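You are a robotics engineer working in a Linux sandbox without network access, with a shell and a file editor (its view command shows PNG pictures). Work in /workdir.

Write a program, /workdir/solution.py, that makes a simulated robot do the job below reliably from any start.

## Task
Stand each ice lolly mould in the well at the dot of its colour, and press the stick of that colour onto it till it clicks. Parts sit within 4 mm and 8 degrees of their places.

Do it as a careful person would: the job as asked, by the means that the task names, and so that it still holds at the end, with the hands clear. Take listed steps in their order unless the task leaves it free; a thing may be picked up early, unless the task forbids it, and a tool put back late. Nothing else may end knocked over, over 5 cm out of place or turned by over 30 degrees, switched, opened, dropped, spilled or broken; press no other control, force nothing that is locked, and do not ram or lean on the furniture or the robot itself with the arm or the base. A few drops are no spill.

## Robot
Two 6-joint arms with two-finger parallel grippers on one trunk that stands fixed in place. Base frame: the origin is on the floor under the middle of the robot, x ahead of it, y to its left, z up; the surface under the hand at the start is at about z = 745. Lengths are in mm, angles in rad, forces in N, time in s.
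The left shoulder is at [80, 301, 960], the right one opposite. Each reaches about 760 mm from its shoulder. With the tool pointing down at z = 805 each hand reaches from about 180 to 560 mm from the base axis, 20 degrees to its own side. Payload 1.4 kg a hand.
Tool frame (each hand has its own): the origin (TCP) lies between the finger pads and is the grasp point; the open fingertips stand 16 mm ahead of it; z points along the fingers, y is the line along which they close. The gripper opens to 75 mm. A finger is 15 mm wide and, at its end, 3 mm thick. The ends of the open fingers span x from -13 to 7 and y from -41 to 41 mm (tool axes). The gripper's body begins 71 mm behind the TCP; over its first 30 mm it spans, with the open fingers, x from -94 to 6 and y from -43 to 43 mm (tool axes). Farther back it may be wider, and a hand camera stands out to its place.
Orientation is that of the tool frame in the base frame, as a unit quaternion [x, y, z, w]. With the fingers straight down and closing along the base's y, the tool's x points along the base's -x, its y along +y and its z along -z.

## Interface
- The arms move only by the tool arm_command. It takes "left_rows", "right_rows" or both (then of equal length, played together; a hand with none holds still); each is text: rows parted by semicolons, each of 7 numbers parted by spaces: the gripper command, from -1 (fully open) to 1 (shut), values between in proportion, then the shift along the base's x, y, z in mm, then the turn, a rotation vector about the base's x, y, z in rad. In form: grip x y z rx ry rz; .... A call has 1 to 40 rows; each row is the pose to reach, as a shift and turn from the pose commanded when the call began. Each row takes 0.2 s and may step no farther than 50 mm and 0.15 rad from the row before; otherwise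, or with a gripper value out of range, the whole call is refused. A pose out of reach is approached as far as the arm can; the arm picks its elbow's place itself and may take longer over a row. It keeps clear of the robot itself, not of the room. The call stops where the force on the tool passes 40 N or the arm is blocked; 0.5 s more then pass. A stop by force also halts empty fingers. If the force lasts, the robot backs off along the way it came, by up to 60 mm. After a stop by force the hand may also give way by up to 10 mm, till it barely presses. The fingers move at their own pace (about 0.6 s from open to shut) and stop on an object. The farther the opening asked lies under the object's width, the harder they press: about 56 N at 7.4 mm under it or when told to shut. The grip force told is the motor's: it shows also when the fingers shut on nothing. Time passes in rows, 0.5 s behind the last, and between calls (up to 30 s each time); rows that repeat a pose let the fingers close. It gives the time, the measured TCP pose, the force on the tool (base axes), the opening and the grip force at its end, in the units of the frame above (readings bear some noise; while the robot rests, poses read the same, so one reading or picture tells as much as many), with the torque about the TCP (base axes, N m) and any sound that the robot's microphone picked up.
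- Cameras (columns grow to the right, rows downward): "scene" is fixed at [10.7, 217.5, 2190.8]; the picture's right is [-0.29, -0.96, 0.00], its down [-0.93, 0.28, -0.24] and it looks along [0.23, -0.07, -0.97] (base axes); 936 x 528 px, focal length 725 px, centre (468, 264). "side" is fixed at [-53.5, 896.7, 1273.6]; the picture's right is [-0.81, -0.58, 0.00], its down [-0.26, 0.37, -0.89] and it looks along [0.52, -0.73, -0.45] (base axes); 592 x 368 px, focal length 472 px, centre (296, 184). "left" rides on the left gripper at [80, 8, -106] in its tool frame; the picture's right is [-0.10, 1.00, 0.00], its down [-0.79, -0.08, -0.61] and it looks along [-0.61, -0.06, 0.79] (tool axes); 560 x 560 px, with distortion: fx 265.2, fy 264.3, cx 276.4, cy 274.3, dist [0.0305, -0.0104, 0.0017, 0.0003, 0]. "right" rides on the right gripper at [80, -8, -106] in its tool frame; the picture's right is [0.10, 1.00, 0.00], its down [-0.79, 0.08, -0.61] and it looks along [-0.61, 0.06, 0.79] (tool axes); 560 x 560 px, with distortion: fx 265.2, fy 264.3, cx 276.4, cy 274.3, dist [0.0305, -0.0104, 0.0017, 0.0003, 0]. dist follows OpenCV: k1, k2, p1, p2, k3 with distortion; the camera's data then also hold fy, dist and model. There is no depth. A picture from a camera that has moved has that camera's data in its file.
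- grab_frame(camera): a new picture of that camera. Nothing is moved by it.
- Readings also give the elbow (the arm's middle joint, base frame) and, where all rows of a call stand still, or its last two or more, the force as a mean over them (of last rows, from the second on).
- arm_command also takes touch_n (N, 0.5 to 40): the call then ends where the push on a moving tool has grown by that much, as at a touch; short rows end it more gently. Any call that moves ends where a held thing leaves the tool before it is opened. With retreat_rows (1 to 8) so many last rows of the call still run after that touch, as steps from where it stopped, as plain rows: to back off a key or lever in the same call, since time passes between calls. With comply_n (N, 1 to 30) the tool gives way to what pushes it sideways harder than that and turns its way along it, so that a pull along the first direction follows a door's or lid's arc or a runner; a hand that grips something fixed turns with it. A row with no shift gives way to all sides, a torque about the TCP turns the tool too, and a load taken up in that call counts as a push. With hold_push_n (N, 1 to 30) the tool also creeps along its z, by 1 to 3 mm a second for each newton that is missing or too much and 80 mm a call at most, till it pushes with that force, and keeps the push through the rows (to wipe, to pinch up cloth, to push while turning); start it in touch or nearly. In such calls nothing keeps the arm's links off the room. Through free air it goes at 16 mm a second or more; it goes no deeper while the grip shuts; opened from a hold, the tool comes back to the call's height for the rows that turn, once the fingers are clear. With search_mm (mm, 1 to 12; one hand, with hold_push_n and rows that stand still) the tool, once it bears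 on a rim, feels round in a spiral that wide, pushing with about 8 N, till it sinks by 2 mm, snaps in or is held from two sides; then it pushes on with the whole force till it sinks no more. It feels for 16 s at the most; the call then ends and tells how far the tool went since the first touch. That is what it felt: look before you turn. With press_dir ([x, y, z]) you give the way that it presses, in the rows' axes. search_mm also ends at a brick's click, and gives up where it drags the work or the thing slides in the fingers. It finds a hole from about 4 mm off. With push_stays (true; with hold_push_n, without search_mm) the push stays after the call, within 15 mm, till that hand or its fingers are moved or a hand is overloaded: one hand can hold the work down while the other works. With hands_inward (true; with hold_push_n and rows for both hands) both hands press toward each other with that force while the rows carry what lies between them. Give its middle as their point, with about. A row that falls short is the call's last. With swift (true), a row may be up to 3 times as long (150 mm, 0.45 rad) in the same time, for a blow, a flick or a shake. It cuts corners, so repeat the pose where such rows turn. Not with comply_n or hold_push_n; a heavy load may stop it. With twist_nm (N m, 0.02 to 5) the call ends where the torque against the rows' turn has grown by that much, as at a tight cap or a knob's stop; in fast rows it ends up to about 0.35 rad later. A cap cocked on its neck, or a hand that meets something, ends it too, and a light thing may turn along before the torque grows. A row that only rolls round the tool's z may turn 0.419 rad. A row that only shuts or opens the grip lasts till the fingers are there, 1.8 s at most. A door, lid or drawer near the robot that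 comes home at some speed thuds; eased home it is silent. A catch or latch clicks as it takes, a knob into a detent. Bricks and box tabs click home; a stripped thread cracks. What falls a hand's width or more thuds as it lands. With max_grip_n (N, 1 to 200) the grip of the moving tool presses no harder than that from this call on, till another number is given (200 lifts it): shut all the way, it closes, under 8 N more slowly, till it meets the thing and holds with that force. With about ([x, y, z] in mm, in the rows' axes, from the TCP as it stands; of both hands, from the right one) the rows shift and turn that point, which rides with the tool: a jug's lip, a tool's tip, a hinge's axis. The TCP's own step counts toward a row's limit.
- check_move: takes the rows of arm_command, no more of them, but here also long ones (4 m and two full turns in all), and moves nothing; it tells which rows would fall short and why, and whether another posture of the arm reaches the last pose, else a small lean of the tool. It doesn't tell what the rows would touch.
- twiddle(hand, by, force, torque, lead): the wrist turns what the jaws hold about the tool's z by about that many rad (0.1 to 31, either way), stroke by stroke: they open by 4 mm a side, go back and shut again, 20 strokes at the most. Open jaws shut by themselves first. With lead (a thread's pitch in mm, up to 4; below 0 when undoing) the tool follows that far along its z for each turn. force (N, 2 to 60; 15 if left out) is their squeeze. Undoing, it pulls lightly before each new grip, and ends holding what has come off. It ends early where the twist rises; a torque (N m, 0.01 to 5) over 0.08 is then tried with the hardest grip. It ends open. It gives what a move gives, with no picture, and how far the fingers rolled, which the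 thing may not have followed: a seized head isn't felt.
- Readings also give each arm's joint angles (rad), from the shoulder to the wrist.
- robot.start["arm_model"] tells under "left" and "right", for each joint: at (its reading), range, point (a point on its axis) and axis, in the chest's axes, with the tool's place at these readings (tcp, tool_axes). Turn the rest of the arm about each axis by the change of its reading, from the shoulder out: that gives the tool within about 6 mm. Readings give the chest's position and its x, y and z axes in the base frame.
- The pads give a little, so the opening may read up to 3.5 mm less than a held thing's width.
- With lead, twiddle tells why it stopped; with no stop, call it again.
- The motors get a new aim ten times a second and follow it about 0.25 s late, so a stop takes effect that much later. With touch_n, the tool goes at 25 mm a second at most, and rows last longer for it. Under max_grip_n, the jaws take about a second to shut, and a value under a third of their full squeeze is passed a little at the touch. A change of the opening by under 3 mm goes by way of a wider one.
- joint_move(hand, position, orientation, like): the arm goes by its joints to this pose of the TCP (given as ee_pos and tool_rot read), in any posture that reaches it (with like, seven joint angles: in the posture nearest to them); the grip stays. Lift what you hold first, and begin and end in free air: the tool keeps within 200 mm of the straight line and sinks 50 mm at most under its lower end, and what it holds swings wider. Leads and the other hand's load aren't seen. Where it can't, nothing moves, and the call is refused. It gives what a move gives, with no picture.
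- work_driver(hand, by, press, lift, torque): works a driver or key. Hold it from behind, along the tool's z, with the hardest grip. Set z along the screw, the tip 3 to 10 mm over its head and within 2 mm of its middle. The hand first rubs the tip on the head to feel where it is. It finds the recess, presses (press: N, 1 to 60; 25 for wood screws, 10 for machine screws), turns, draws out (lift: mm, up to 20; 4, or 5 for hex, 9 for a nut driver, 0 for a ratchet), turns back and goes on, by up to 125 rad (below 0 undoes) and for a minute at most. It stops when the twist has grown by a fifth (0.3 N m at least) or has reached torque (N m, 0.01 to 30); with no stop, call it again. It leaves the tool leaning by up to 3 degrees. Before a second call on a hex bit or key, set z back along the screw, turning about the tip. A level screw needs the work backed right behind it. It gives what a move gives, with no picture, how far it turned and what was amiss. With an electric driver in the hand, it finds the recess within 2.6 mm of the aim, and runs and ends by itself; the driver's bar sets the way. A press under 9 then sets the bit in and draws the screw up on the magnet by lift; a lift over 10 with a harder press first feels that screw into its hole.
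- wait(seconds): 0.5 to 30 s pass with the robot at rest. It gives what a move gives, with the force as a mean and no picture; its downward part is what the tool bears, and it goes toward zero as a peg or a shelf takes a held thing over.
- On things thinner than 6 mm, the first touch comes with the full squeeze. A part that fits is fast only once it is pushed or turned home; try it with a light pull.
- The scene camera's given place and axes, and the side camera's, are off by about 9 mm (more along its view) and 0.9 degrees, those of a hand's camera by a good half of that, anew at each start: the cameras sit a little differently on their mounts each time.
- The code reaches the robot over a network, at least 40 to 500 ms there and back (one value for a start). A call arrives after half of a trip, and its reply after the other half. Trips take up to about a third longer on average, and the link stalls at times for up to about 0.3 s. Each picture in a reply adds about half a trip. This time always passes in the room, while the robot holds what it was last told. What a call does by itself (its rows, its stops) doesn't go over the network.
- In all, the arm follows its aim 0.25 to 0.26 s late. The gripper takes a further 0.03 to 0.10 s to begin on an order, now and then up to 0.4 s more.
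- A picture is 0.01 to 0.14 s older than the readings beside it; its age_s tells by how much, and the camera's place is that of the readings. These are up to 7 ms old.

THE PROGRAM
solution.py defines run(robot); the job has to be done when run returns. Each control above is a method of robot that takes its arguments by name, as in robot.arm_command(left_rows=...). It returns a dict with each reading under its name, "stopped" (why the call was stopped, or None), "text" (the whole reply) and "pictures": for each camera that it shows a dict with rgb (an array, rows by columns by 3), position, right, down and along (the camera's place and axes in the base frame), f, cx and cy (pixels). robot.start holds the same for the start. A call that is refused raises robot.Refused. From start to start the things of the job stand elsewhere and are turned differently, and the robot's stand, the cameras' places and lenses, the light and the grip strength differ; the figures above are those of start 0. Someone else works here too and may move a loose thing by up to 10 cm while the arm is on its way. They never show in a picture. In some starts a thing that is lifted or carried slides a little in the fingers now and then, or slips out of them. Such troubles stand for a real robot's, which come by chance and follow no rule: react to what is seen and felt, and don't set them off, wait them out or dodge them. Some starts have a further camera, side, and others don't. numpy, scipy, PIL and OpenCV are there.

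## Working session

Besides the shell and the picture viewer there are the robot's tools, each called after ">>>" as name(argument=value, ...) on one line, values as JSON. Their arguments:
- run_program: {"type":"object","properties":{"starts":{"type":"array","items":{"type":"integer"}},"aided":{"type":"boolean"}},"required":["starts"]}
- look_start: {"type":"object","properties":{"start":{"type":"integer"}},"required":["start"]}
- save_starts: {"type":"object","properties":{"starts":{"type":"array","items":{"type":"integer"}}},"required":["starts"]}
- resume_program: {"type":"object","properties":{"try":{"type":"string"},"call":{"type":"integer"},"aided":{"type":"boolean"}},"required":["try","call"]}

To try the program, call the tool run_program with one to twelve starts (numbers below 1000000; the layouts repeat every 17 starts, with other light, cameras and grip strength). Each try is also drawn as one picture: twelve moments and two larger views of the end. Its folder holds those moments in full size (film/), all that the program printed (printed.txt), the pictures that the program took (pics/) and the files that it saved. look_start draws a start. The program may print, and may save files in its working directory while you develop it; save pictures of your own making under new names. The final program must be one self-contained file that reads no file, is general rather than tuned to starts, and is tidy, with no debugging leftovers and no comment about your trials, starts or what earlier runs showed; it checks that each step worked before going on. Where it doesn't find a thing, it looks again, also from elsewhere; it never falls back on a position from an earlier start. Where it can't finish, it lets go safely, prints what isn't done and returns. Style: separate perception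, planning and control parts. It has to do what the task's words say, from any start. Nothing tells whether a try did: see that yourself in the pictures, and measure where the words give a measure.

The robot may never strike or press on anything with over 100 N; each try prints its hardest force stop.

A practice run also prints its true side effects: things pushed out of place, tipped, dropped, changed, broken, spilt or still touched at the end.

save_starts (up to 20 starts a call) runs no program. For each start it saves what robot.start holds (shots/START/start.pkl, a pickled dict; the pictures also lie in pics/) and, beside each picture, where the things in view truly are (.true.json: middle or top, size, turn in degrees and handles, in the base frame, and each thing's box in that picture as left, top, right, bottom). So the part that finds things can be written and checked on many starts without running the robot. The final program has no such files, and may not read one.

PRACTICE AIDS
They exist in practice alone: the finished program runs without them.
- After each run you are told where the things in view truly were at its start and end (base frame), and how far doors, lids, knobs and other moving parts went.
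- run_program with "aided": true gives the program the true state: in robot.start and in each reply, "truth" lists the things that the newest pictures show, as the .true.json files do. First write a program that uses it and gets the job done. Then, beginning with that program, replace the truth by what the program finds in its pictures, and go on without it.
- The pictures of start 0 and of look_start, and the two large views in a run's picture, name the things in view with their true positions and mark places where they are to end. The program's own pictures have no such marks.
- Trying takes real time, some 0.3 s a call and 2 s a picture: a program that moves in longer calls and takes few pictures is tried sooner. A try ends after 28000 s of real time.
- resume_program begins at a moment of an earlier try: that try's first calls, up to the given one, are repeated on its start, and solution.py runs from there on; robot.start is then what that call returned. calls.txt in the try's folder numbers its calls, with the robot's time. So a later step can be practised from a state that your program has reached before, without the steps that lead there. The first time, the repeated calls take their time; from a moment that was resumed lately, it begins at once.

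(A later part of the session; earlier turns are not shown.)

```bash
cd /workdir && sed -n 250,286p src/g_planner.py; cat src/j_job.py
```

```text
        seeds = varied(picks, 10)
        if effort:
            seeds = varied(self.refine(part, hand, varied(picks, 70, 0.3), least, 10, step=1.6 * GENE_STEP), 16, 0.2)
        if not finals:
            return self.refine(part, hand, seeds, least, 8)
        best = {h: grasps["cost"].min() if len(grasps) else IMPOSSIBLE for h, grasps in finals.items()}

        def onward(grasps):
            passed = np.where(np.isin(grasps["hold"], PASSING_HOLDS[part.kind]), HANDOVER_COST + best[OTHER[hand]], IMPOSSIBLE)
            return np.minimum(self.seatings(part, hand, grasps)[0], np.minimum(passed, ASIDE_COST + min(best.values())))

        picks = picks[picks["cost"] < 1.06 * IMPOSSIBLE]
        if len(picks):
            picks["cost"] += onward(picks)
        return self.refine(part, hand, np.concatenate([seeds, varied(picks, 6)]), least, 8, onward)

    def fetch(self, part, effort=0, aside=False, limit=IMPOSSIBLE):
        """The best pick of a part that leads on to its seat, or only out of the way; or None if none costs less than the limit."""
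        finals = None if aside else {h: self.finals(part, h)[:0 if self.world.plugged_in(part) else None] for h in HANDS}
        options = [(h, grasp) for h in HANDS if not self.world.held(h) for grasp in varied(self.options(part, h, effort, finals), 6, 0.3)]
        best = None
        for hand, grasp in sorted(options, key=lambda option: option[1]["cost"])[:8]:
            if grasp["cost"] + 0.5 > limit:
                break
            lift = self.lift(part, hand, part.pose @ grasp["pose"], inv(grasp["pose"]), grasp["width"], 0.5 - LEAST_GAPS[effort], 3)
            if lift and grasp["cost"] + lift[1] < limit:
                limit = grasp["cost"] + lift[1]
                best = Pick(hand, grasp, limit, LEAST_GAPS[effort])
        return best

    def adjust(self, part, pick):
        """A pick's grasp, fitted to what a near look has shown; or None."""
        genes = pick.grasp["genes"]
        grasp = self.refine(part, pick.hand, pick.grasp[None], pick.least - 0.5, 6,
                            lambda grasps: 0.15 * (((grasps["genes"] - genes) / (GENE_STEP + 1e-9)) ** 2).sum(1), 0.5 * GENE_STEP)[0]
        return grasp if grasp["cost"] < IMPOSSIBLE else None

# ======================================================================================
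# The job
# ======================================================================================


class Job:
    """First the moulds, then the sticks; after any trouble it looks again and plans anew."""

    PATIENCE, MOST_STEPS = 12, 200

    def __init__(self, robot):
        self.robot, self.skills = robot, Skills(robot)
        self.world, self.planner = self.skills.world, self.skills.planner
        self.tries, self.eased, self.raked, self.unfound = Counter(), Counter(), Counter(), set()
        self.part, self.far, self.aside, self.inspected = None, None, False, False

    def waiting(self):
        return [part for part in self.world.parts if not part.home and self.tries[part] < self.PATIENCE]

    def due(self):
        """The parts whose turn it is, those tried least first."""
        moulds = [part for part in self.waiting() if part.kind == "mould"]
        return sorted(moulds or [part for part in self.waiting() if self.world.twin(part).home], key=lambda part: self.tries[part] // 2)

    def choose(self, parts):
        """The next part to pick, its pick, and whether it only goes out of the way."""
        for effort in range(len(LEAST_GAPS)):
            options = []
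            for part in parts:
                blockers = self.planner.in_the_way(part)
                target, aside = (blockers[0], True) if blockers else (part, False)
                if not target.sure:
                    return target, None, aside
                pick = self.planner.fetch(target, effort, aside)
                if pick:
                    options.append((target, pick, aside))
                    if pick.cost < 9:
                        break
            if options:
                return min(options, key=lambda option: option[1].cost)
        self.tries[parts[0]] += 2
        return parts[0], None, False

    def search(self, part):
        self.part = part
        self.tries[part] += 1
        self.skills.search(part)
        if not part.found:
            self.unfound.add(part)
            raise Trouble(f"the {part} isn't found")
        self.unfound.discard(part)

    def fetch_rake(self, far):
        """Picks a part to draw a far one nearer with; False if none will do."""
        world = self.world
        self.raked[far] += 1
        found = self.planner.fetch_rake(far, [p for p in world.parts if p.sure and p is not far and not p.clicked and not world.riders(p)])
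        if found:
            self.part, pick = found
            self.skills.pick(self.part, pick)
            self.far, self.aside = far, self.part.kind == "stick" and not world.twin(self.part).home
        return bool(found)

    def fetch_next(self):
        self.far, self.inspected = None, False
        if any(self.raked[part] < 4 and self.planner.too_far(part) and self.fetch_rake(part) for part in self.due()):
            return
        self.part, pick, self.aside = self.choose(self.due())
        if self.part.sure and (pick is None or pick.cost > 9) and self.eased[self.part] <= self.tries[self.part]:
            self.eased[self.part] = self.tries[self.part] + 4
            if shifting := self.planner.easing(self.part):
                return self.skills.shift_rack(shifting)
        if pick:
            self.skills.pick(self.part, pick)
        else:
            self.search(self.part)

    def carry_on(self, part, hand):
        """The next step with a part that is in a hand."""
        skills, self.part = self.skills, part
        if self.tries[part] > self.PATIENCE + 2:
            return skills.set_down(part, hand)
        if not part.sure:
            return skills.examine(part, hand)
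        far, self.far = self.far, None
        if far and (raking := self.planner.raking(far, part, hand, grasp_as_held(part, self.world.tools[hand].gap + 1)[None])):
            return skills.rake(far, part, hand, raking.way)
        move = self.planner.onward(part, hand, self.aside or self.tries[part] >= self.PATIENCE)
        if isinstance(move, Seating):
            skills.seat(part, hand, move.way)
        elif isinstance(move, Handover):
            skills.hand_over(part, hand, move)
        else:
            self.tries[part] += 1
            skills.lay(part, hand, move) if move else skills.set_down(part, hand)

    def put_rack_back(self):
        self.part, self.inspected = self.world.rack, False
        self.tries[self.part] += 2
        if shifting := self.planner.restoring():
            self.skills.shift_rack(shifting)

    def step(self):
        """Does the next thing; False when nothing is left to do."""
        world, skills, self.part = self.world, self.skills, None
        for mould in world.moulds.values():
            if world.surveyed and not mould.home and not world.in_hand(mould):
                world.review(mould)
        if not world.surveyed:
            skills.survey()
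        elif any(fixture.found and not fixture.sure for fixture in world.fixtures):
            skills.overview()
        elif doubted := [part for part in world.parts if part.home and not part.sure]:
            skills.recheck(world.moulds[doubted[0].colour])
        elif held := [(part, hand) for hand in HANDS for part in world.held(hand)]:
            self.carry_on(*held[0])
        elif lost := [part for part in self.waiting() if not part.sure and part not in self.unfound]:
            self.search(lost[0])
        elif self.due():
            self.fetch_next()
        elif not self.inspected:
            self.inspected = True
            skills.overview()
            skills.confirm(world.stand)
        elif world.rack_astray() and self.tries[world.rack] < self.PATIENCE:
            self.put_rack_back()
        else:
            return False
        return True

    def attempt(self, action, *arguments):
        """Runs an action and gives its result; a trouble counts against the part in hand."""
        try:
            return action(*arguments)
        except (Trouble, self.robot.Refused) as trouble:
            print(f"Trouble: {trouble}")
            self.tries[self.part] += 1
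            return True

    def run(self):
        for _ in range(self.MOST_STEPS):
            if not self.attempt(self.step) or self.tries[None] > self.PATIENCE:
                break
        for hand in HANDS:
            for part in self.world.held(hand):
                self.attempt(self.skills.set_down, part, hand)
            self.attempt(self.skills.park, hand)
        undone = [str(part) for part in self.world.parts if not part.home] + ["putting the rack back"] * int(self.world.rack_astray())
        print("Not done: " + ", ".join(undone) if undone else "All five moulds stand in their wells, with their sticks clicked on.")


def run(robot):
    Job(robot).run()
```

```bash
cd /workdir && cat src/e_world.py
```

```text
# ======================================================================================
# Perception: finding the things and keeping track of them
# ======================================================================================

SHAPES = {"stand": STAND_SHAPE, "tray": TRAY_SHAPE, "rack": RACK_SHAPE, "leaflet": LEAFLET_SHAPE,
          "mould": MOULD_SHAPE, "stick": STICK_SHAPE}
RESTS = {"mould": resting_poses(MOULD_SHAPE, [(0, 0, 2), (87, 0, 1), (87, 90, 1)]),
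         "stick": resting_poses(STICK_SHAPE, [(0, 0, 12), (76, 0, 2), (91, 0, 3), (106, 0, 2), (120, 0, 2), (150, 0, 6), (73, 90, 2),
                                              (95, 90, 3), (112, 90, 2), (100, 45, 2), (100, 135, 2)])}
ROUGHNESS = {"stand": 1.0, "tray": 4.0, "rack": 3.0, "leaflet": 8.0, "mould": 1.0, "stick": 1.0}
FLAT = spread((40, 40, 0.3), (0.1, 0.1, 15))
ENTERED = {"mould": 18.0, "stick": 30.0}
WAYS_ROUND = (np.eye(4), turn(2, np.pi))
NUDGE = {"mould": spread((4, 4, 2), (3, 3, 10)), "stick": spread(4, 8)}


def sliding(local, mm, degrees, rocking=0.15):
    """Covariance of a part, at a pose in its tool's frame, that slides and turns between the pads but hardly rocks on them."""
    A = adjoint(inv(local) @ shift(-2, 0, 6))
    return A @ spread(mm * np.array([1, 0.5 * rocking, 1]), degrees * np.array([rocking, 1, rocking])) @ A.T


@lru_cache(None)
def probes(kind):
    """Points on a thing just inside its outline, and points on the table just outside it."""
    def around(corners):
        return np.vstack([points_along(a, b, 28) for a, b in zip(corners, np.roll(corners, -1, 0))])

    if kind in ("mould", "stick"):
        return SHAPES[kind].cloud[::25], np.zeros((0, 3))
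    if kind == "leaflet":
        half, slope = LEAFLET["x"] / 2, np.array([0, LEAFLET["y"], LEAFLET["height"]])
        return tuple(np.vstack([points_along(np.array([-x, y, 0]), np.array([x, y, 0]), 25)] +
                               [np.outer(np.linspace(0.03, 0.4, 7), slope) + (s * x, 0, 0) for s in (-1, 1)])
                     for x, y in ((half - 10, 10), (half + 14, -12)))
    d = {"stand": STAND, "tray": TRAY, "rack": RACK}[kind]
    return tuple(around(rounded(d["x"] + 2 * g, d["y"] + 2 * g, d["r"] + g, 8, steps=2)) for g in (-7, 11))


class World:
    """What the robot knows of itself and of the table."""

    def __init__(self):
        self.belief = Belief()
        self.tools = {h: Tool(self.belief, h) for h in HANDS}
        self.cameras = {h: Frame(self.belief, MOUNTS[h], spread((3, 3, 6), 0.3), self.tools[h]) for h in HANDS}
        self.fixtures = [Thing(self.belief, kind) for kind in ("stand", "tray", "rack", "leaflet")]
        self.stand, self.tray, self.rack, self.leaflet = self.fixtures
        self.moulds = {c: Thing(self.belief, "mould", c) for c in COLOURS}
        self.sticks = {c: Thing(self.belief, "stick", c) for c in COLOURS}
        self.parts = [*self.moulds.values(), *self.sticks.values()]
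        self.dots, self.surveyed, self.rack_place = np.zeros((5, 5)), False, None
        self.random = np.random.default_rng(0)

    # ---- what stands where

    def bodies(self, *without, margin=0.0):
        return [(t.shape, t.pose, margin) for t in self.fixtures + self.parts if t.found and t not in without]

    def held(self, hand):
        return [p for p in self.parts if p.parent is self.tools[hand]]

    def in_hand(self, part):
        return part.parent in self.tools.values()

    def arm_bodies(self, hand, margin=0.0):
        tool = self.tools[hand]
        return gripper_bodies(hand, tool.pose, tool.gap, margin) + link_bodies(hand, tool.joints, margin)

    def twin(self, part):
        return (self.sticks if part.kind == "mould" else self.moulds)[part.colour]

    def twins(self, thing, T, margin):
        """The other part of a thing's colour; a stick that is clicked on goes with its mould to the pose T."""
        twins = [t for t in self.parts if t.found and t.colour == thing.colour and t is not thing]
        return [(t.shape, T @ t.local if t.parent is thing else t.pose, margin) for t in twins]

    def riders(self, part):
        return [p for p in self.parts if p.parent is part]

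    def touching(self, part, fixture, gap=3.0):
        return part.found and fixture.found and fixture.shape.distance(carry(inv(fixture.pose) @ part.pose, part.shape.corners)).min() < gap

    def in_rack(self):
        touching = [p for p in self.parts if p.parent is None and self.touching(p, self.rack)]
        return [p for p in touching if np.abs((inv(self.rack.pose) @ p.pose)[:2, 3]).max() < 110]

    def note_rack(self):
        """The rack belongs where it stood when a hand first came to it."""
        if self.rack_place is None and self.rack.found:
            self.rack_place = on_table(self.rack.pose)

    def rack_astray(self):
        mm, angle = (0, 0) if self.rack_place is None else apart(self.rack_place, self.rack.pose)
        return mm > 25 or angle > rad(14)

    @contextmanager
    def supposing(self, things, move):
        """For a while, has some things moved together."""
        places = [thing.local for thing in things]
        for thing in things:
            thing.local = move @ thing.local
        yield
        for thing, place in zip(things, places):
            thing.local = place

    def seat(self, part):
        """The frame on which a part belongs, and the part's place in that frame."""
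        if part.kind == "stick":
            return self.twin(part), shift(z=MOULD["height"])
        order = max(itertools.permutations(range(5)), key=lambda wells: self.dots[range(5), wells].sum())
        return self.stand, shift((order[COLOURS.index(part.colour)] - 2) * STAND["pitch"], 0, STAND["floor"])

    def off_seat(self, part):
        """How far a part is from its seat: sideways, upward, and by what angle, whichever way round it is."""
        frame, local = self.seat(part)
        relative = inv(frame.pose @ local) @ part.pose
        centre = carry(relative, part.shape.centre[None])[0] - part.shape.centre
        return np.hypot(*centre[:2]), centre[2], min(apart(way, relative)[1] for way in WAYS_ROUND)

    def entered(self, part):
        """Whether a part stands in its seat, if not yet all the way down."""
        sideways, upward, angle = self.off_seat(part)
        return part.found and self.seat(part)[0].found and sideways < 7 and -8 < upward < ENTERED[part.kind] and angle < 0.35

    def plugged_in(self, part):
        """Whether a stick is so far in its mould that it would take the mould along."""
        return part.kind == "stick" and self.entered(part)

    def suppose_seated(self, part):
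        """Lets a mould that was let go in its well have sunk all the way; a stick that has clicked is home for good."""
        frame, local = self.seat(part)
        local = min((local @ way for way in WAYS_ROUND), key=lambda T: apart(T, part.local)[1])
        if part.kind == "mould":
            part.reset(local, spread(1, 2.5), frame)
        elif part.clicked:
            part.reset(local, spread(0.5, 1), frame)
            frame.loosen(spread((0.8, 0.8, 0), 1.2))
            part.home = True
        else:
            part.loosen(spread((0, 0, 5), 0))

    def review(self, part):
        """Notes whether a part that has not clicked and that no hand holds is home; if so, it rides on the stand from now on."""
        sideways, upward, angle = self.off_seat(part)
        part.home = part.kind == "mould" and part.sure and sideways < 4 and abs(upward) < 4 and angle < rad(8)
        parent = self.stand if part.home else None
        if part.parent is not parent:
            part.attach(parent)
        return part.home

    def let_slide(self, part, mm, degrees):
        part.loosen(sliding(part.local, mm, degrees))

    # ---- pictures

    def view(self, camera, picture):
        view = View(camera, picture)
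        if camera not in self.cameras:
            self.cameras[camera] = Frame(self.belief, view.pose, spread((9, 9, 16), 0.9))
        view.arms = {h: (t.reading, t.gap) for h, t in self.tools.items()}
        return self.aim(view)

    def aim(self, view):
        """Gives a view the camera pose and the arms that the belief now holds for its moment."""
        view.pose, view.robot = self.cameras[view.camera].pose, []
        for hand, (reading, gap) in view.arms.items():
            tool = self.tools[hand]
            joints = tool.joints if np.abs(reading - tool.reading).max() < 0.02 else tool.reading + tool.errors[:6]
            joints = joints + reading - tool.reading
            T = forward(hand, joints)
            if hand == view.camera:
                view.pose = T @ self.cameras[hand].local
                view.robot += [(s, U, 1.5) for s, U, _ in gripper_bodies(hand, T, gap) if s is not CAMERA_SHAPES[hand]]
            else:
                view.robot += gripper_bodies(hand, T, gap, 2) + link_bodies(hand, joints)
        return view

    def fuse_fit(self, slopes, before, fit, floor):
        softer = np.linalg.inv(np.eye(6) + fit.information @ floor)
        self.belief.fuse(slopes, softer @ fit.information, softer @ (fit.pull + fit.information @ to_vector(inv(before) @ fit.pose)))

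    def fit_fingers(self, view):
        """Learns from the open fingers how the camera sits on its hand."""
        tool, camera = self.tools[view.camera], self.cameras[view.camera]
        view.robot = [(PALM_SHAPE, tool.pose, 3)]
        fit = Fit([view], OPEN_FINGERS, tool.pose, tool.covariance_from(camera) + spread(0.5, 0.05), reaches=(18, 10, 5, 3))
        if fit.support > 0.7:
            self.fuse_fit(tool.slopes_from(camera), tool.pose, fit, spread(0.2, 0.1))
        self.aim(view)
        return fit.support > 0.7

    def read_dots(self, view):
        """Adds up how much the dot at each well shows each colour."""
        places = carry(self.stand.pose, np.array([((k - 2) * STAND["pitch"], STAND["dot_y"], STAND["plate"] + 0.5) for k in range(5)]))
        clear = view.shows(places) & ~hidden(view, places, self.bodies(self.stand, margin=3))
        local = carry(inv(self.stand.pose), np.vstack([view.pose[:3, 3], places]))
        clear &= crossings(STAND_SHAPE, local[0], local[1:]).min(1) > 1
        pixels = view.project(places)[0][None]
        self.dots += [clear * view.scale(places[2]) * sample(view.feature(colour), pixels)[0] for colour in COLOURS]

    # ---- keeping track

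    def samples(self, mean, covariance, count):
        vectors = self.random.multivariate_normal(mean, covariance, count, method="eigh")
        return vectors, pose(Rotation.from_rotvec(vectors[:, 3:]).as_matrix(), vectors[:, :3])

    def blur(self, view, thing, covariance):
        """By how many pixels a thing may typically be off in the view."""
        corners = thing.shape.corners[::max(1, len(thing.shape.corners) // 8)]
        moved = carry(thing.pose @ self.samples(np.zeros(6), covariance, 50)[1], corners)
        return np.median(np.linalg.norm(view.project(moved)[0] - view.project(carry(thing.pose, corners))[0], axis=-1))

    def register(self, view):
        """Finds a camera whose pose is little known, from all the things that it should see at once."""
        camera = self.cameras[view.camera]
        things = [t for t in self.fixtures + self.parts if t.sure and self.exposed(view, t) > 0.15]
        if not things:
            return
        anchor = min(things, key=lambda t: np.trace(t.covariance_from(camera)[:3, :3]))
        mean, covariance = np.zeros(6), anchor.covariance_from(camera)
        if self.blur(view, anchor, covariance) < 5:
            return
        covariance, stiffness = 1.5 * covariance, np.linalg.inv(covariance + spread(1, 0.1))
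        for count in (3000, 800, 800, 800):
            vectors, moves = self.samples(mean, covariance, count)
            moves = anchor.pose @ moves @ inv(anchor.pose)
            scores = sum(rate_poses(view, t.colour or t.shape.feature, *probes(t.kind), moves @ t.pose) for t in things)
            best = vectors[np.argsort(0.004 * (vectors @ stiffness * vectors).sum(1) - scores)[:30]]
            mean, covariance = best.mean(0), 1.5 * np.cov(best.T)
        information = np.linalg.inv(covariance + spread(4, 1.5))
        self.belief.fuse(anchor.slopes_from(camera), information, information @ mean)
        self.aim(view)

    def fit_near(self, view, thing, covariance):
        """The best fit within what the covariance allows; a wide one is first searched by samples."""
        T, blur, bodies = thing.pose, self.blur(view, thing, covariance), self.bodies(thing, margin=1)
        starts = [T]
        if blur > 5:
            poses = T @ self.samples(np.zeros(6), covariance, 600)[1]
            scores = rate_poses(view, thing.colour or thing.shape.feature, *probes(thing.kind), poses)
            starts += best_apart(poses, scores, 5 if blur > 12 else 2, 3, 0.1)
        reaches = (14, 8, 4, 3) if blur > 5 else (7, 4, 3) if blur > 2 else (4, 3)
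        fits = [Fit([view], thing.shape, start, covariance, thing.colour, bodies, self.twins(thing, T, 1), reaches, T) for start in starts]
        return max(fits, key=lambda fit: fit.support * min(fit.count, 60))

    def overlap(self, view, part, T):
        alike = self.twins(part, T, 0) + [(LEAFLET_SHAPE, self.leaflet.pose, 0)] * self.leaflet.found
        return Overlap(view, part.shape, T, part.colour, self.bodies(part, margin=1), alike)

    def agrees(self, view, thing, fit, covariance):
        miss = to_vector(inv(thing.pose) @ fit.pose)
        if fit.count < 20 or fit.support < 0.45 or miss @ np.linalg.solve(covariance, miss) > 24:
            return False
        return not thing.colour or self.overlap(view, thing, fit.pose).filled > (0.65 if fit.support > 0.8 else 0.8)

    def exposed(self, view, thing):
        """The share of a thing that the view shows."""
        points = carry(thing.pose, thing.shape.cloud[::len(thing.shape.cloud) // 60])
        return np.mean(view.shows(points) & ~hidden(view, points, self.bodies(thing)))

    def track(self, view, thing, least_exposed=0.2):
        """Measures a thing in the newest view: True if it is there, False if it is gone, None if unclear."""
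        camera, exposed = self.cameras[view.camera], self.exposed(view, thing)
        if exposed < least_exposed:
            return None
        ray = np.append((thing.centre - camera.pose[:3, 3]) @ thing.pose[:3, :3], np.zeros(3))
        mm = ROUGHNESS[thing.kind] * (0.15 + 0.001 * np.linalg.norm(ray))
        floor = spread(mm, np.degrees(mm / thing.shape.radius)) + np.outer(ray, ray) * (0.5 / thing.shape.radius) ** 2
        nudge = sliding(thing.local, 5, 12, 0.3) if self.in_hand(thing) else NUDGE.get(thing.kind, spread((4, 4, 0), (0, 0, 3)))
        for extra in (0 * nudge, nudge)[:1 if thing.home else 2]:
            covariance = thing.covariance_from(camera) + floor + extra
            fit = self.fit_near(view, thing, covariance)
            if self.agrees(view, thing, fit, covariance) and (not extra.any() or fit.support > 0.6):
                thing.loosen(extra)
                self.fuse_fit(thing.slopes_from(camera), thing.pose, fit, floor)
                self.aim(view)
                return True
        if thing.colour:
            overlap = self.overlap(view, thing, thing.pose)
            return False if overlap.hole > 80 and overlap.filled < 0.7 else None
        plain = exposed > 0.6 and view.pose[2, 3] > TABLE_Z + 120
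        return False if thing is not self.leaflet and exposed > 0.3 and fit.support < (0.35 if plain else 0.2) else None

    def observe(self, view, focus=()):
        """Measures what the newest view shows from near enough, the things in focus last."""
        self.register(view)
        eye = view.pose[:3, 3]
        near = [t for t in self.fixtures + self.parts if view.camera not in HANDS or np.linalg.norm(t.centre - eye) < 380 + 2 * t.shape.radius]
        seen = {}
        for thing in [t for t in near if t not in focus] + list(focus):
            if thing.found:
                seen[thing] = self.track(view, thing, 0.1 if thing in focus else 0.2)
                if seen[thing] is False or seen[thing] and (thing.home or thing in self.fixtures):
                    thing.sure = seen[thing]
        if seen.get(self.stand):
            self.read_dots(view)
        return seen

    # ---- finding anew

    def find_fixture(self, view, thing):
        """Searches the whole table for a fixture in a view from above."""
        yaws = rad(np.arange(-120, -59, 6) if thing is self.leaflet else np.arange(0, 180, 7.5))
        places = np.stack(np.meshgrid(np.arange(280, 790, 11), np.arange(-560, 760, 11), [TABLE_Z]), -1).reshape(-1, 3)
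        for other in self.fixtures:
            if other.found and other.sure and other is not thing:
                places = places[other.shape.distance(carry(inv(other.pose), places + 6 * UP)) > 30]
        poses = (pose(p=places)[:, None] @ turn(2, yaws)).reshape(-1, 4, 4)
        scores = rate_poses(view, thing.shape.feature, *probes(thing.kind), poses)
        starts = best_apart(poses, scores, 4, 25, 0.3)
        if thing is not self.leaflet:
            starts = [T @ turn(2, k * np.pi / 2) for T in starts for k in (range(4) if T is starts[0] else (0, 2))]
        if thing.found:
            starts = [T for T in starts if apart(T, thing.pose)[1] < np.pi / 2] + [thing.pose]
        fits = [Fit([view], thing.shape, T, FLAT, None, self.bodies(thing), reaches=(10, 6, 3)) for T in starts]
        scores = rate_poses(view, thing.shape.feature, *probes(thing.kind), np.array([fit.pose for fit in fits]))
        score, best = max(zip(scores, fits), key=lambda pair: pair[0] + pair[1].support * min(1, pair[1].count / 60))
        if best.support > 0.35 and score > 0.3:
            thing.reset(best.pose, FLAT)
            thing.found = thing.sure = True
            self.track(view, thing)

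    def find_fixtures(self, view, only_unknown=False):
        for fixture in (self.tray, self.leaflet, self.stand, self.rack):
            if not (fixture.found if only_unknown else fixture.sure):
                self.find_fixture(view, fixture)

    def rate(self, views, part, T):
        """How well a part at a pose explains its colour in the views, from 0 to 1."""
        overlaps = [(self.overlap(v, part, T), min(v.scale(T[:3, 3]), 1.5)) for v in views]
        hit = sum(o.hit * w for o, w in overlaps)
        return hit / (hit + sum((1.5 * o.miss + o.stray) * w for o, w in overlaps) + 60)

    def rated_fit(self, views, part, start):
        """A part's pose fitted from a rough start, with a rating that is above 1 for a good fit."""
        covariance = spread((8, 8, 2), (1, 1, 15)) if part.kind == "mould" and start[2, 2] > 0.99 else spread(8, 15)
        if self.in_hand(part):
            covariance = sliding(inv(part.parent.pose) @ start, 8, 15) + spread(1, 0.5)
        fit = Fit(views, part.shape, start, covariance, part.colour, self.bodies(part, margin=1), self.twins(part, start, 1))
        sunk = TABLE_Z - carry(fit.pose, part.shape.corners)[:, 2].min()
        return self.rate(views, part, fit.pose) + 0.3 * fit.support - 0.03 * max(0, sunk - 3) if fit.count else 0, fit

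    def guesses(self, views, part, places):
        """Poses that a part may have at the given places, each with its rating, the best first."""
        rated = []
        for place in places:
            near = sorted((v for v in views if v.shows(place[None])[0]), key=lambda v: -self.coloured_pixels(v, part.colour, place))[:4]
            bodies, starts = self.bodies(part, margin=1), []
            for view in near[:2]:
                unknown = view.masked | (footprint(view, [b for b in bodies if b[0].radius < 70]) > 0)
                coloured = view.feature(part.colour)
                weights = np.where(unknown, coloured - 0.1, 1.7 * coloured - 0.7).astype(np.float32)
                starts += match_outlines(view, part.shape, RESTS[part.kind], view.project(place)[0], weights, 5 if part.kind == "stick" else 3)
            frame, local = self.seat(part)
            if frame.found and np.linalg.norm((frame.pose @ local)[:2, 3] - place[:2]) < 90:
                starts += [frame.pose @ local @ shift(z=z) for z in (0, 14)]
            here = sorted((self.rated_fit(near, part, start) for start in starts), key=lambda r: -r[0])
            if here and 0.5 < here[0][0] < 1.15:
                flips = (np.eye(4), turn(0, np.pi)) if part.kind == "stick" else (np.eye(4),)
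                here += [self.rated_fit(near, part, here[0][1].pose @ flip @ turn(2, rad(roll))) for flip in flips for roll in (0, 45, 90, 135)]
            rated += here
        return sorted(rated, key=lambda r: -r[0])

    @staticmethod
    def coloured_pixels(view, colour, place):
        steps = np.linspace(-50, 50, 25) * view.scale(place)
        pixels = view.project(place)[0] + np.stack(np.meshgrid(steps, steps), -1)
        return (sample(view.feature(colour), pixels) * ((pixels >= 0) & (pixels < view.size)).all(-1)).sum() * view.scale(place)

    def coloured_places(self, views, colour, known):
        """Places on the table that show a colour which the known bodies don't explain."""
        places = []
        for view in views:
            excluded = cv2.dilate(footprint(view, known), np.ones((7, 7), np.uint8)) | view.masked
            if self.stand.found:
                dots = [circle(STAND["dot_r"] + 5, (k - 2) * STAND["pitch"], STAND["dot_y"], STAND["plate"]) for k in range(5)]
                paint(excluded, [view.project(carry(self.stand.pose, d))[0] for d in dots if view.shows(carry(self.stand.pose, d)).any()])
            for pixel in patches(view, colour, excluded)[:4]:
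                if all(np.linalg.norm(view.project(p)[0] - pixel) > 55 * view.scale(p) for p in places):
                    places.append(view.at_height(pixel, TABLE_Z + 30))
        return places[:5]

    def find_parts(self, views, parts):
        """Finds anew the mould, the stick or both of one colour."""
        for part in parts:
            part.found = part.home = False
            part.attach(None)
        known = [(t.shape, t.pose, 0) for t in (self.leaflet, self.twin(parts[0])) if t.found and t.parent is not parts[0]]
        places = self.coloured_places(views, parts[0].colour, known)
        options = [[g for g in self.guesses(views, p, places) if g[0] > 0.55] + [(0, None)] for p in parts]

        def worth(choice):
            centres = [carry(f.pose, p.shape.centre[None])[0] for p, (_, f) in zip(parts, choice) if f]
            return sum(rating for rating, _ in choice) - 9 * (len(centres) == 2 and np.linalg.norm(centres[0] - centres[1]) < 28)

        for part, (rating, fit) in zip(parts, max(itertools.product(*options), key=worth)):
            if fit:
                part.reset(fit.pose, 3 * fit.covariance + spread(2, 2))
            part.found, part.sure = fit is not None, rating > 1.03

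    def find_held(self, views, part, holds):
        """Finds anew how a part sits in its hand, starting from the best of some tool poses in the part's frame."""
        tool = part.parent
        poses = tool.pose @ inv(holds)
        scores = sum(rate_poses(view, part.colour, *probes(part.kind), poses) for view in views)
        rated = [self.rated_fit(views, part, T) for T in [part.pose] + best_apart(poses, scores, 12, 6, 0.3)]
        rating, fit = max(rated, key=lambda r: r[0] + 0.04 * (r is rated[0]))
        part.sure = rating > 0.98
        if rating > 0.7:
            local = inv(tool.pose) @ fit.pose
            part.reset(local, 3 * fit.covariance + sliding(local, 2, 5), tool)
        return part.sure
```

```bash
cd /workdir && cat src/i_skills.py
```

```text
# ======================================================================================
# Control: skills, each of which checks by sight and touch that it worked
# ======================================================================================

# Tool poses from which a hand's camera looks over the table: place, then yaw, tilt and roll in degrees.
SURVEY = {"left": (((400, 480, 950), 20, 10, 20), ((450, 330, 930), -20, 20, 10), ((380, 180, 940), 0, 15, -35), ((420, 40, 940), -35, 25, -15)),
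          "right": (((400, -350, 950), 10, 10, 0), ((470, -200, 930), 40, 25, -10), ((350, -80, 940), 0, 20, 20), ((400, 50, 950), 35, 25, 0))}
# Steps of pressing a stick: height over its seat, and force.
PRESSING = ((20, 0), (14, 2), (8, 5), (0, 6), (0, 8), (0, 11), (0, 14), (0, 18), (0, 23), (0, 29))
FAST, SLOW, CREEP = 170.0, 50.0, 30.0
SHUT = 0.8


class Trouble(Exception):
    """A step did not go as planned."""


class Turned(Trouble):
    """A part is still in the fingers, but not as it was."""


class Moving:
    """Moves of the arms."""

    def __init__(self, robot):
        self.world = World()
        self.planner = Planner(self.world)
        self.arms = Arms(robot, self.world)

    def moved(self, hand, completed):
        """Checks a move: a held part has to sit in the fingers as before, and nothing may have stopped the arm."""
        gap, trouble = self.world.tools[hand].gap, None
        for part in self.world.held(hand):
            self.world.let_slide(part, 0.5, 0.8)
            if gap < SHUT:
                part.attach(None)
                part.found = part.sure = False
                self.arms.set_opening(hand, 12)
                raise Trouble(f"the {part} slipped out of the fingers")
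            if abs(gap - part.width) > 2:
                part.width, part.sure, trouble = gap, False, Turned(f"the {part} has turned in the fingers")
        if not completed:
            raise Trouble(f"the {hand} arm was stopped: {self.arms.reply['stopped'] or 'out of reach'}")
        if trouble:
            raise trouble

    def travel(self, hand, goal, insist=True):
        """Goes through free air to some joint angles; the other arm makes way if need be."""
        tool = self.world.tools[hand]
        if np.abs(tool.joints - goal).max() < 0.03:
            return
        for attempt in range(4):
            way = self.planner.route(hand, goal, max(tool.gap, self.arms.opening[hand]), cautious=attempt < 2)
            if way is not None:
                self.moved(hand, self.arms.follow(hand, way, FAST))
                return self.arms.anchor(hand)
            if attempt == 0 and insist:
                self.park(OTHER[hand])
        raise Trouble(f"the {hand} arm has no free way")

    def go(self, hand, T, alone=True):
        """Goes to a tool pose; to work there alone, the other arm is parked first."""
        if alone:
            self.park(OTHER[hand])
        self.travel(hand, inverse(hand, T)[0])

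    def park(self, hand):
        self.travel(hand, (PARKED_LOADED if self.world.held(hand) else PARKED)[hand], insist=False)

    def glide(self, hand, *poses, speed=SLOW):
        self.moved(hand, self.arms.glide(hand, poses, speed))

    def open(self, hand, opening=OPEN):
        if abs(self.arms.opening[hand] - opening) > 1:
            self.arms.set_opening(hand, min(opening, OPEN))

    def withdraw(self, hand, opening, distance=STANDOFF):
        """Opens the fingers that far and draws them straight back."""
        if np.linalg.norm(self.arms.force(hand)) > 4:
            self.arms.relax(hand)
        self.open(hand, opening)
        self.arms.glide(hand, [self.world.tools[hand].pose @ shift(z=-distance)], SLOW)


class Looking(Moving):
    """Taking pictures, and going where they show what is needed."""

    def __init__(self, robot):
        super().__init__(robot)
        self.fixed_cameras = [camera for camera in ("scene", "side") if camera in robot.start["pictures"]]
        for hand in HANDS:
            self.world.fit_fingers(self.world.view(hand, robot.start["pictures"][hand]))

    def look(self, camera, *focus):
        """Takes a picture and measures what it shows; gives the view and what was seen of each thing."""
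        view = self.arms.look(camera)
        if camera in HANDS and self.world.tools[camera].gap > OPEN - 1.5:
            self.world.fit_fingers(view)
        return view, self.world.observe(view, focus)

    def sight(self, cameras, *things, needed=True):
        """Measures things with some cameras. None may be gone; if it is needed, one of the cameras has to show each."""
        results = [self.look(camera, *things)[1] for camera in cameras]
        for thing in things:
            if needed and not any(seen.get(thing) for seen in results):
                thing.sure = False
        for thing in things:
            if not thing.sure:
                raise Trouble(f"the {thing} isn't seen where it was expected")

    def overview(self):
        """Looks from above with both arms out of the way, and finds the fixtures that aren't where they were."""
        world = self.world
        for hand in HANDS:
            self.park(hand)
        view, seen = self.look("scene") if world.stand.found else (self.arms.look("scene"), {})
        for fixture in world.fixtures:
            fixture.sure = bool(seen.get(fixture))
        world.find_fixtures(view)
        views = [view] + [self.look(camera)[0] for camera in self.fixed_cameras[1:]]
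        for fixture in world.fixtures:
            fixture.sure = fixture.found
        return views

    def sweep(self):
        """Looks over the whole table with the cameras of the free hands."""
        views = []
        for hand in (h for h in HANDS if not self.world.held(h)):
            self.open(hand)
            for place, *angles in SURVEY[hand]:
                yaw, tilt, roll = rad(angles)
                self.go(hand, tool_pose(place, yaw, tilt) @ turn(2, roll))
                views.append(self.look(hand)[0])
                self.world.find_fixtures(views[-1], only_unknown=True)
            self.park(hand)
        return views

    def survey(self):
        world = self.world
        views = self.overview() + self.sweep()
        if not world.stand.found:
            raise Trouble("the stand isn't found")
        for colour in COLOURS:
            world.find_parts([world.aim(view) for view in views], [world.moulds[colour], world.sticks[colour]])
        world.surveyed = True

    def near_look(self, thing, views):
        """Takes a picture of a thing from near by and from another side than the given views."""
        vantage = self.planner.vantage(thing, [view.pose[:3, 3] for view in views if view.camera in HANDS][-2:])
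        if vantage is None:
            raise Trouble(f"there is no near look at the {thing}")
        self.travel(*vantage)
        self.open(vantage[0])
        return self.look(vantage[0], thing)

    def confirm(self, thing):
        """Looks from near by, from one side after the other: True if a thing is there, False if it is gone, None if unclear."""
        views, result = [], None
        while result is None and len(views) < 3:
            view, seen = self.near_look(thing, views)
            views, result = views + [view], seen[thing]
        return result

    def lies_flat(self, fixture):
        """Whether a near look shows a fixture lying on the table, if not just where it was."""
        if not self.confirm(fixture):
            self.world.find_fixture(self.arms.look("scene"), fixture)
            fixture.sure = bool(self.confirm(fixture))
        return fixture.sure

    def recheck(self, mould):
        """Looks again at a mould that was home, and at the stand, which may have been moved with it."""
        for part in (mould, *self.world.riders(mould)):
            part.sure = True
        if self.confirm(mould) is False:
            self.overview()
            mould.sure = self.confirm(mould) is not False
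            self.world.review(mould)
        for stick in self.world.riders(mould):
            stick.sure = True

    def search(self, part):
        """Finds a part anew: from above, then from near by, and all over the table if need be."""
        world, swept = self.world, False
        parts = [p for p in (part, world.twin(part)) if p is part or not (p.sure or p.home or world.in_hand(p))]
        views = self.overview()
        for count in range(5):
            world.find_parts([world.aim(view) for view in views], parts)
            if part.sure and count > 1 or swept and not part.found:
                break
            if part.found:
                views.append(self.near_look(part, views)[0])
            else:
                views, swept = views + self.sweep(), True
        part.sure = part.found

    def examine(self, part, hand):
        """Finds anew how a held part sits in the fingers, with the other hand's camera too if need be."""
        world = self.world
        holds = holds_at(part, world.tools[hand].gap)
        views = [self.arms.look(hand)]
        if not world.find_held(views, part, holds):
            self.go(hand, tool_pose((370, 40 * SIDE[hand], 900), -0.9 * SIDE[hand], 0.7))
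            views = [self.look(hand)[0]]
            for _ in range(2):
                views.append(self.near_look(part, views)[0])
                if world.find_held([world.aim(view) for view in views], part, holds):
                    break
        part.sure = True


class Skills(Looking):
    """Handling the parts."""

    def stand_off(self, part, hand, grasp, alone=True):
        """Goes to where a grasp's straight approach begins, with the fingers as far open as it wants them."""
        self.arms.opening[hand] = grasp["opening"]
        self.go(hand, part.pose @ grasp["pose"] @ shift(z=-STANDOFF), alone)

    def close_in(self, part, hand, grasp, careful):
        """From the standoff, brings the fingers round a part under the eye of their camera."""
        tool = self.world.tools[hand]
        self.open(hand, grasp["opening"])
        self.glide(hand, part.pose @ grasp["pose"] @ shift(z=-26))
        self.sight([hand], part, needed=False)
        if careful:
            self.arms.settle(hand, part.pose @ grasp["pose"] @ shift(z=-22), 1.5, tries=3)
        self.glide(hand, part.pose @ grasp["pose"] @ shift(z=-14), part.pose @ grasp["pose"], speed=CREEP)
        if careful:
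            self.sight([hand], part, needed=False)
        if apart(tool.pose, part.pose @ grasp["pose"])[0] > 7 or self.arms.settle(hand, part.pose @ grasp["pose"], 1.8, tries=6) > 5:
            raise Trouble(f"the fingers don't get round the {part}")

    def take(self, part, hand, grasp):
        """Shuts the fingers, which draw the part to their middle and turn it square to them."""
        tool = self.world.tools[hand]
        self.arms.set_opening(hand, 0)
        if not SHUT < tool.gap < grasp["opening"] - 4:
            raise Trouble(f"the fingers have missed the {part}")
        local = inv(grasp["held"] @ from_vector(to_vector(inv(part.pose @ grasp["pose"]) @ tool.pose) * (1, 0, 1, 0, 1, 0)))
        askew = to_vector(grasp["held"] @ inv(grasp["pose"]))
        part.reset(local, sliding(local, 2, 4, 0.4) + 0.6 * np.outer(askew, askew), tool)
        part.width, part.home, part.sure = tool.gap, False, abs(tool.gap + 1 - grasp["width"]) < 3.5

    def let_go(self, part, hand, parent=None, spare=SPARE):
        part.attach(parent)
        part.loosen(spread(1.5, 3))
        self.withdraw(hand, self.world.tools[hand].gap + 1.5 + spare)

    def set_down(self, part, hand):
        """Lets a part go right where it is, as low as it gets."""
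        try:
            if not self.world.entered(part):
                self.glide(hand, self.planner.way_down(part, hand))
        finally:
            self.let_go(part, hand)
            part.sure = False

    def draw_out(self, part, hand, slack):
        """Lifts a part that was just taken; if a fixture has come up with it, it goes back down."""
        world, tool = self.world, self.world.tools[hand]
        start, lift = tool.pose, self.planner.lift(part, hand, tool.pose, part.local, tool.gap, slack, 10)
        if lift is None or lift[1] > 6:
            raise Trouble(f"the {part} can't be drawn out")
        near = [fixture for fixture in (world.stand, world.rack) if world.touching(part, fixture, 15)]
        with suppress(Turned):
            self.glide(hand, *lift[0], speed=CREEP if lift[1] > 0.3 else SLOW)
        seen = self.look(hand, part)[1]
        part.sure = part.sure and bool(seen[part])
        for fixture in near:
            if (lift[1] > 0.5 or seen.get(fixture) is False) and not self.lies_flat(fixture):
                self.glide(hand, *lift[0][-2::-1], start, speed=CREEP)
                raise Trouble(f"the {part} has caught on the {fixture}")

    def pick(self, part, plan):
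        """Takes a part and lifts it, unless it already stands in its seat."""
        world, hand, tool = self.world, plan.hand, self.world.tools[plan.hand]
        known = [thing for thing in world.fixtures + world.parts if thing.sure]
        self.stand_off(part, hand, plan.grasp)
        if self.look(hand, part)[1][part] is None:
            part.sure = bool(self.confirm(part))
            if part.sure:
                self.stand_off(part, hand, plan.grasp)
        for thing in known:
            if not thing.sure:
                raise Trouble(f"the {thing} isn't seen where it was")
        grasp = self.planner.adjust(part, plan)
        if grasp is None:
            raise Trouble(f"the {part} lies otherwise than planned for")
        stays, careful = world.plugged_in(part), plan.cost > 2.5
        self.planner.failures.append(part.pose @ grasp["pose"])
        if world.touching(part, world.rack, 60):
            world.note_rack()
        try:
            self.close_in(part, hand, grasp, careful)
            self.take(part, hand, grasp)
            if not part.sure or careful and not self.look(hand, part)[1][part]:
                world.find_held([self.arms.look(hand)], part, holds_at(part, tool.gap, 0.5 + 1.6 * (not part.sure)))
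            if stays:
                part.sure = True
            else:
                self.draw_out(part, hand, 2.5 - plan.least)
        except Trouble:
            part.attach(None)
            part.sure = False
            self.withdraw(hand, grasp["opening"])
            raise
        self.planner.failures.pop()

    def shift_rack(self, move):
        """Carries the rack by one of its bridges; afterwards the rack and what lies in it have to be seen anew."""
        world, rack, hand = self.world, self.world.rack, move.hand
        self.stand_off(rack, hand, move.grasp)
        self.sight([hand], rack, needed=False)
        world.note_rack()
        start, load = rack.pose, world.in_rack()
        try:
            self.close_in(rack, hand, move.grasp, False)
            self.take(rack, hand, move.grasp)
            if not rack.sure:
                raise Trouble("the rack isn't held by its bridge")
            self.glide(hand, *(move.way @ inv(rack.local)))
        finally:
            rack.reset(on_table(rack.pose), spread((8, 8, 0.3), (0.1, 0.1, 4)))
            for part in load:
                part.local = rack.pose @ inv(start) @ part.local
            for thing in (rack, *load):
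                thing.sure = False
            self.withdraw(hand, move.grasp["opening"])

    def rake(self, far, part, hand, way):
        """Draws a far part nearer with a held one; afterwards it has to be seen anew."""
        self.go(hand, way[0])
        self.sight([hand], part, far, needed=False)
        far.sure = False
        self.glide(hand, *way[1:3], speed=CREEP)
        self.arms.settle(hand, way[2], 3.0, part.local, tries=2)
        self.glide(hand, *way[3:], speed=CREEP)
        part.sure = bool(self.look(hand, part)[1][part])

    def hand_over(self, part, hand, move):
        taker, giver = OTHER[hand], self.world.tools[hand]
        self.go(hand, move.meeting @ inv(part.local))
        self.stand_off(part, taker, move.grasp, alone=False)
        try:
            self.sight([taker], part)
            self.close_in(part, taker, move.grasp, False)
            self.take(part, taker, move.grasp)
        except Trouble:
            self.withdraw(taker, move.grasp["opening"])
            raise
        self.withdraw(hand, giver.gap + 15)
        self.park(hand)
        self.moved(taker, True)
        part.sure = bool(self.look(taker, part)[1][part])

    def lay(self, part, hand, move):
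        """Puts a held part down on a free spot."""
        self.go(hand, shift(z=50) @ move.place @ inv(part.local))
        self.sight([hand], part, needed=False)
        self.glide(hand, move.place @ inv(part.local))
        self.let_go(part, hand, spare=16)
        part.sure = bool(self.look(hand, part)[1][part])

    def seat(self, part, hand, way):
        """Carries a part over its seat and sets it there, while the other hand's camera watches from the side."""
        world = self.world
        frame, local = world.seat(part)
        cameras = [hand]

        def over(height):
            return shift(z=height) @ frame.pose @ local @ way @ inv(part.local)

        def measure():
            world.let_slide(part, 2, 2.5)
            self.sight(cameras, frame, part, needed=False)

        if not world.entered(part):
            self.go(hand, over(ENTRY_HEIGHT[part.kind]))
        vantage = self.planner.vantage(part, carry(over(35), np.array([(300, 0, 0), (0, 0, -300)])), over(35))
        if vantage:
            self.arms.opening[vantage[0]] = OPEN
            self.travel(*vantage)
            cameras.append(vantage[0])
        measure()
        snaps = self.arms.snaps
        try:
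            (self.stand_in_well if part.kind == "mould" else self.press_on)(part, hand, over, measure)
        except Trouble:
            if self.arms.snaps == snaps:
                raise
        self.let_go(part, hand, frame)
        part.clicked = part.kind == "stick" and self.arms.snaps > snaps
        self.check(part, cameras)

    def stand_in_well(self, mould, hand, over, measure):
        """Lowers a mould into its well; where its foot lands on the rim, it is raised and aimed anew."""
        for _ in range(6):
            if not self.world.entered(mould):
                self.glide(hand, over(35))
                measure()
                self.arms.settle(hand, over(31), 1.2, mould.local, 0.3, 4)
                self.glide(hand, over(14), speed=CREEP)
            if self.world.off_seat(mould)[1] < 21:
                self.glide(hand, over(-3), speed=CREEP)
                if self.world.off_seat(mould)[1] < 6:
                    return
                break
        self.glide(hand, over(50))
        raise Trouble(f"the {mould} doesn't go into its well")

    def press_on(self, stick, hand, over, measure):
        """Lowers a stick's blade into its mould, and presses harder step by step till it clicks."""
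        world, tool = self.world, self.world.tools[hand]
        if not world.entered(stick):
            self.glide(hand, over(64), over(36))
            measure()
            self.arms.settle(hand, over(31), 1.2, stick.local, 0.3, 3)
        snaps, aim = self.arms.snaps, np.zeros(3)
        for height, force in PRESSING:
            if height < world.off_seat(stick)[1] or force > 4:
                self.moved(hand, self.arms.push(hand, pose(p=aim) @ over(height), -force * UP))
                aim += 0.5 * (over(height) - tool.pose)[:3, 3] * (1, 1, 0)
            if self.arms.snaps > snaps:
                break

    def check(self, part, cameras):
        """Looks whether a part that was let go sits on its seat."""
        world = self.world
        world.suppose_seated(part)
        if not any([self.look(camera, world.seat(part)[0], part)[1][part] for camera in cameras]):
            part.sure = bool(self.confirm(part))
        if not part.clicked and not world.review(part):
            raise Trouble(f"the {part} doesn't sit right")
```

```bash
cd /workdir && ls runs | tail -30; ls runs/029_start53; cat runs/029_start53/printed.txt; cat dev/t60.py; cat dev/t12.py | head -60
```

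```text
024_start20
024_start7
024_start8
025_start12
025_start15
025_start24
025_start29
025_start32
025_start4
026_start10
026_start13
026_start16
026_start17
026_start5
026_start9
027_start41
027_start42
027_start43
027_start44
027_start45
027_start46
027_start47
028_start4
029_start48
029_start49
029_start50
029_start51
029_start52
029_start53
029_start54
calls.txt
film
film.png
pics
printed.txt
solution.py
Trouble: the yellow stick isn't seen where it was
Trouble: the yellow stick isn't seen where it was
Trouble: the yellow stick has caught on the rack
Not done: yellow stick
"""random sticks in the rack: t60.py first last [under]"""
from t12 import *
def scene(k,under=True):
    rng=np.random.default_rng(k);lay=int(rng.integers(17));w=mkworld(lay);t=w.sticks['yellow']
    for p in w.parts:
        if p is not t: f,l=w.seat(p);p.reset(l,spread(1,1),f);p.home=True;p.clicked=p.kind=='stick'
    rests=resting_poses(STICK_SHAPE,[(76,0,4.2),(106,0,4.2),(106,0,4.2),(73,90,4.2),(112,90,4.2)])
    while True:
        T=turn(2,rng.uniform(0,6.28))@rests[rng.integers(len(rests))];c=carry(T,t.shape.centre[None])[0]
        x,y=rng.uniform(-85,85),(rng.choice([-50,50])+rng.normal()*10 if under else rng.uniform(-100,100))
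        T=on_table(w.rack.pose)@shift(x-c[0],y-c[1],-TABLE_Z)@T
        if w.rack.shape.exact_distance(carry(inv(on_table(w.rack.pose))@T,t.shape.cloud)).min()>-0.2: break
    w.rack.local=on_table(w.rack.pose);t.reset(T,spread(1,1));L=inv(w.rack.pose)@T
    return w,Planner(w),t,f'{k} lay{lay} at {x:.0f},{y:.0f} yaw {np.degrees(np.arctan2(L[1,2],L[0,2])):.0f} tilt {np.degrees(np.arccos(L[2,2])):.0f} roll{90*(abs(L[2,1])>.5)}'
def worst(w,P,t,p):
    g=p.grasp;l=P.lift(t,p.hand,t.pose@g['pose'],inv(g['pose']),g['width'],0.5-p.least,3)
    if l is None: return 'nolift'
    Ts=lines_through(t.pose@g['pose'],list(l[0]),2)@inv(g['pose'])
    d=[w.rack.shape.exact_distance(carry(inv(w.rack.pose)@T,t.shape.cloud)) for T in Ts]
    return 'pen%.1f/%d'%(min(x.min() for x in d),max((x<-.5).sum() for x in d))
def plan(w,P,t):
    for e in (0,1,2):
        p=P.fetch(t,e)
        if p: return p,f"{'!'*e}{p.hand[0]} {desc(p.grasp)} c{p.cost:.0f} tilt{np.degrees(np.arccos(-(t.pose@p.grasp['pose'])[2,2])):.0f} {worst(w,P,t,p)}"
    return None,'NONE'
if __name__=='__main__':
  for k in range(int(sys.argv[1]),int(sys.argv[2])):
    w,P,t,s=scene(k,len(sys.argv)<4);T0=time.time();p,r=plan(w,P,t);o=[s,r]
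    if p is None or p.cost>9:
        w.note_rack();m=P.easing(t)
        if m:
            M=m.way[-1]@inv(w.rack.pose);o.append(f'ease {np.degrees(np.arctan2(M[1,0],M[0,0])):.0f}')
            for x in [w.rack]+w.in_rack(): x.local=M@x.local
            o.append(plan(w,P,t)[1])
        else: o.append('no easing')
    print(' | '.join(o),f'{time.time()-T0:.0f}s',flush=True)
from viz import *
def mkworld(lay):
    S=pickle.load(open(f'/workdir/dev/state{lay}.pkl','rb'));w=World();w.surveyed=True;w.dots=np.eye(5)
    for h in HANDS: w.tools[h].read(PARKED[h],75)
    for t in w.fixtures+w.parts: t.reset(S[str(t)],spread(1,1));t.found=t.sure=True
    return w
def desc(g):
    q=g['genes'];return 'h%d m%.0f'%(g['hold'],np.degrees(np.hypot(q[8],q[9])))
def simulate(w,P,t,p,aside=False):
    s=''
    for rep in range(3):
        h,g=p.hand,p.grasp;s+=f'{h[0]} {desc(g)} c{p.cost:.0f}';T=shift(z=74)@t.pose@g['pose']
        for k in range(4):
            w.tools[h].read(inverse(h,T)[0],g['width']-1);t.reset(inv(g['held']),spread(1,1),w.tools[h]);m=P.onward(t,h,aside);w.tools[h].read(PARKED[h],75)
            if m is None: return s+' STUCK'
            if isinstance(m,Seating): return s+f' S{m.cost:.0f}'
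            if isinstance(m,Laying): t.reset(m.place,spread(1,1));s+=f' L{m.place[:2,3].round()} ';break
            h,g=OTHER[h],m.grasp;T=m.meeting@g['held'];s+=f' H{m.cost:.0f}'
        if aside: return s
        p=P.fetch(t)
        if not p: return s+' NONE'
    return s+' LOOP'
if __name__=='__main__':
  for lay in map(int,sys.argv[1:]):
    w=mkworld(lay);P=Planner(w);out=[];T0=time.time()
    for m in w.moulds.values():
        for t in P.in_the_way(m):
            p=P.fetch(t,0,True) or P.fetch(t,1,True);out.append(f'aside {t} '+(simulate(w,P,t,p,True) if p else 'NONE'))
    for group in (w.moulds,w.sticks):
        todo=list(group.values())
        while todo:
            for e,t in itertools.product((0,1,2),todo):
                p=P.fetch(t,e)
                if p: break
            s=simulate(w,P,t,p) if p else 'NONE'
            if t.kind=='stick' or 'L' in s or 'N' in s or p.cost>5: out.append(f"{t.colour[0]}{t.kind[0]}{'!'*e}:{s}")
            todo.remove(t);f,l=w.seat(t);t.reset(l,spread(1,1),f)
    print(lay,' | '.join(out),f'{time.time()-T0:.0f}s',flush=True)
```

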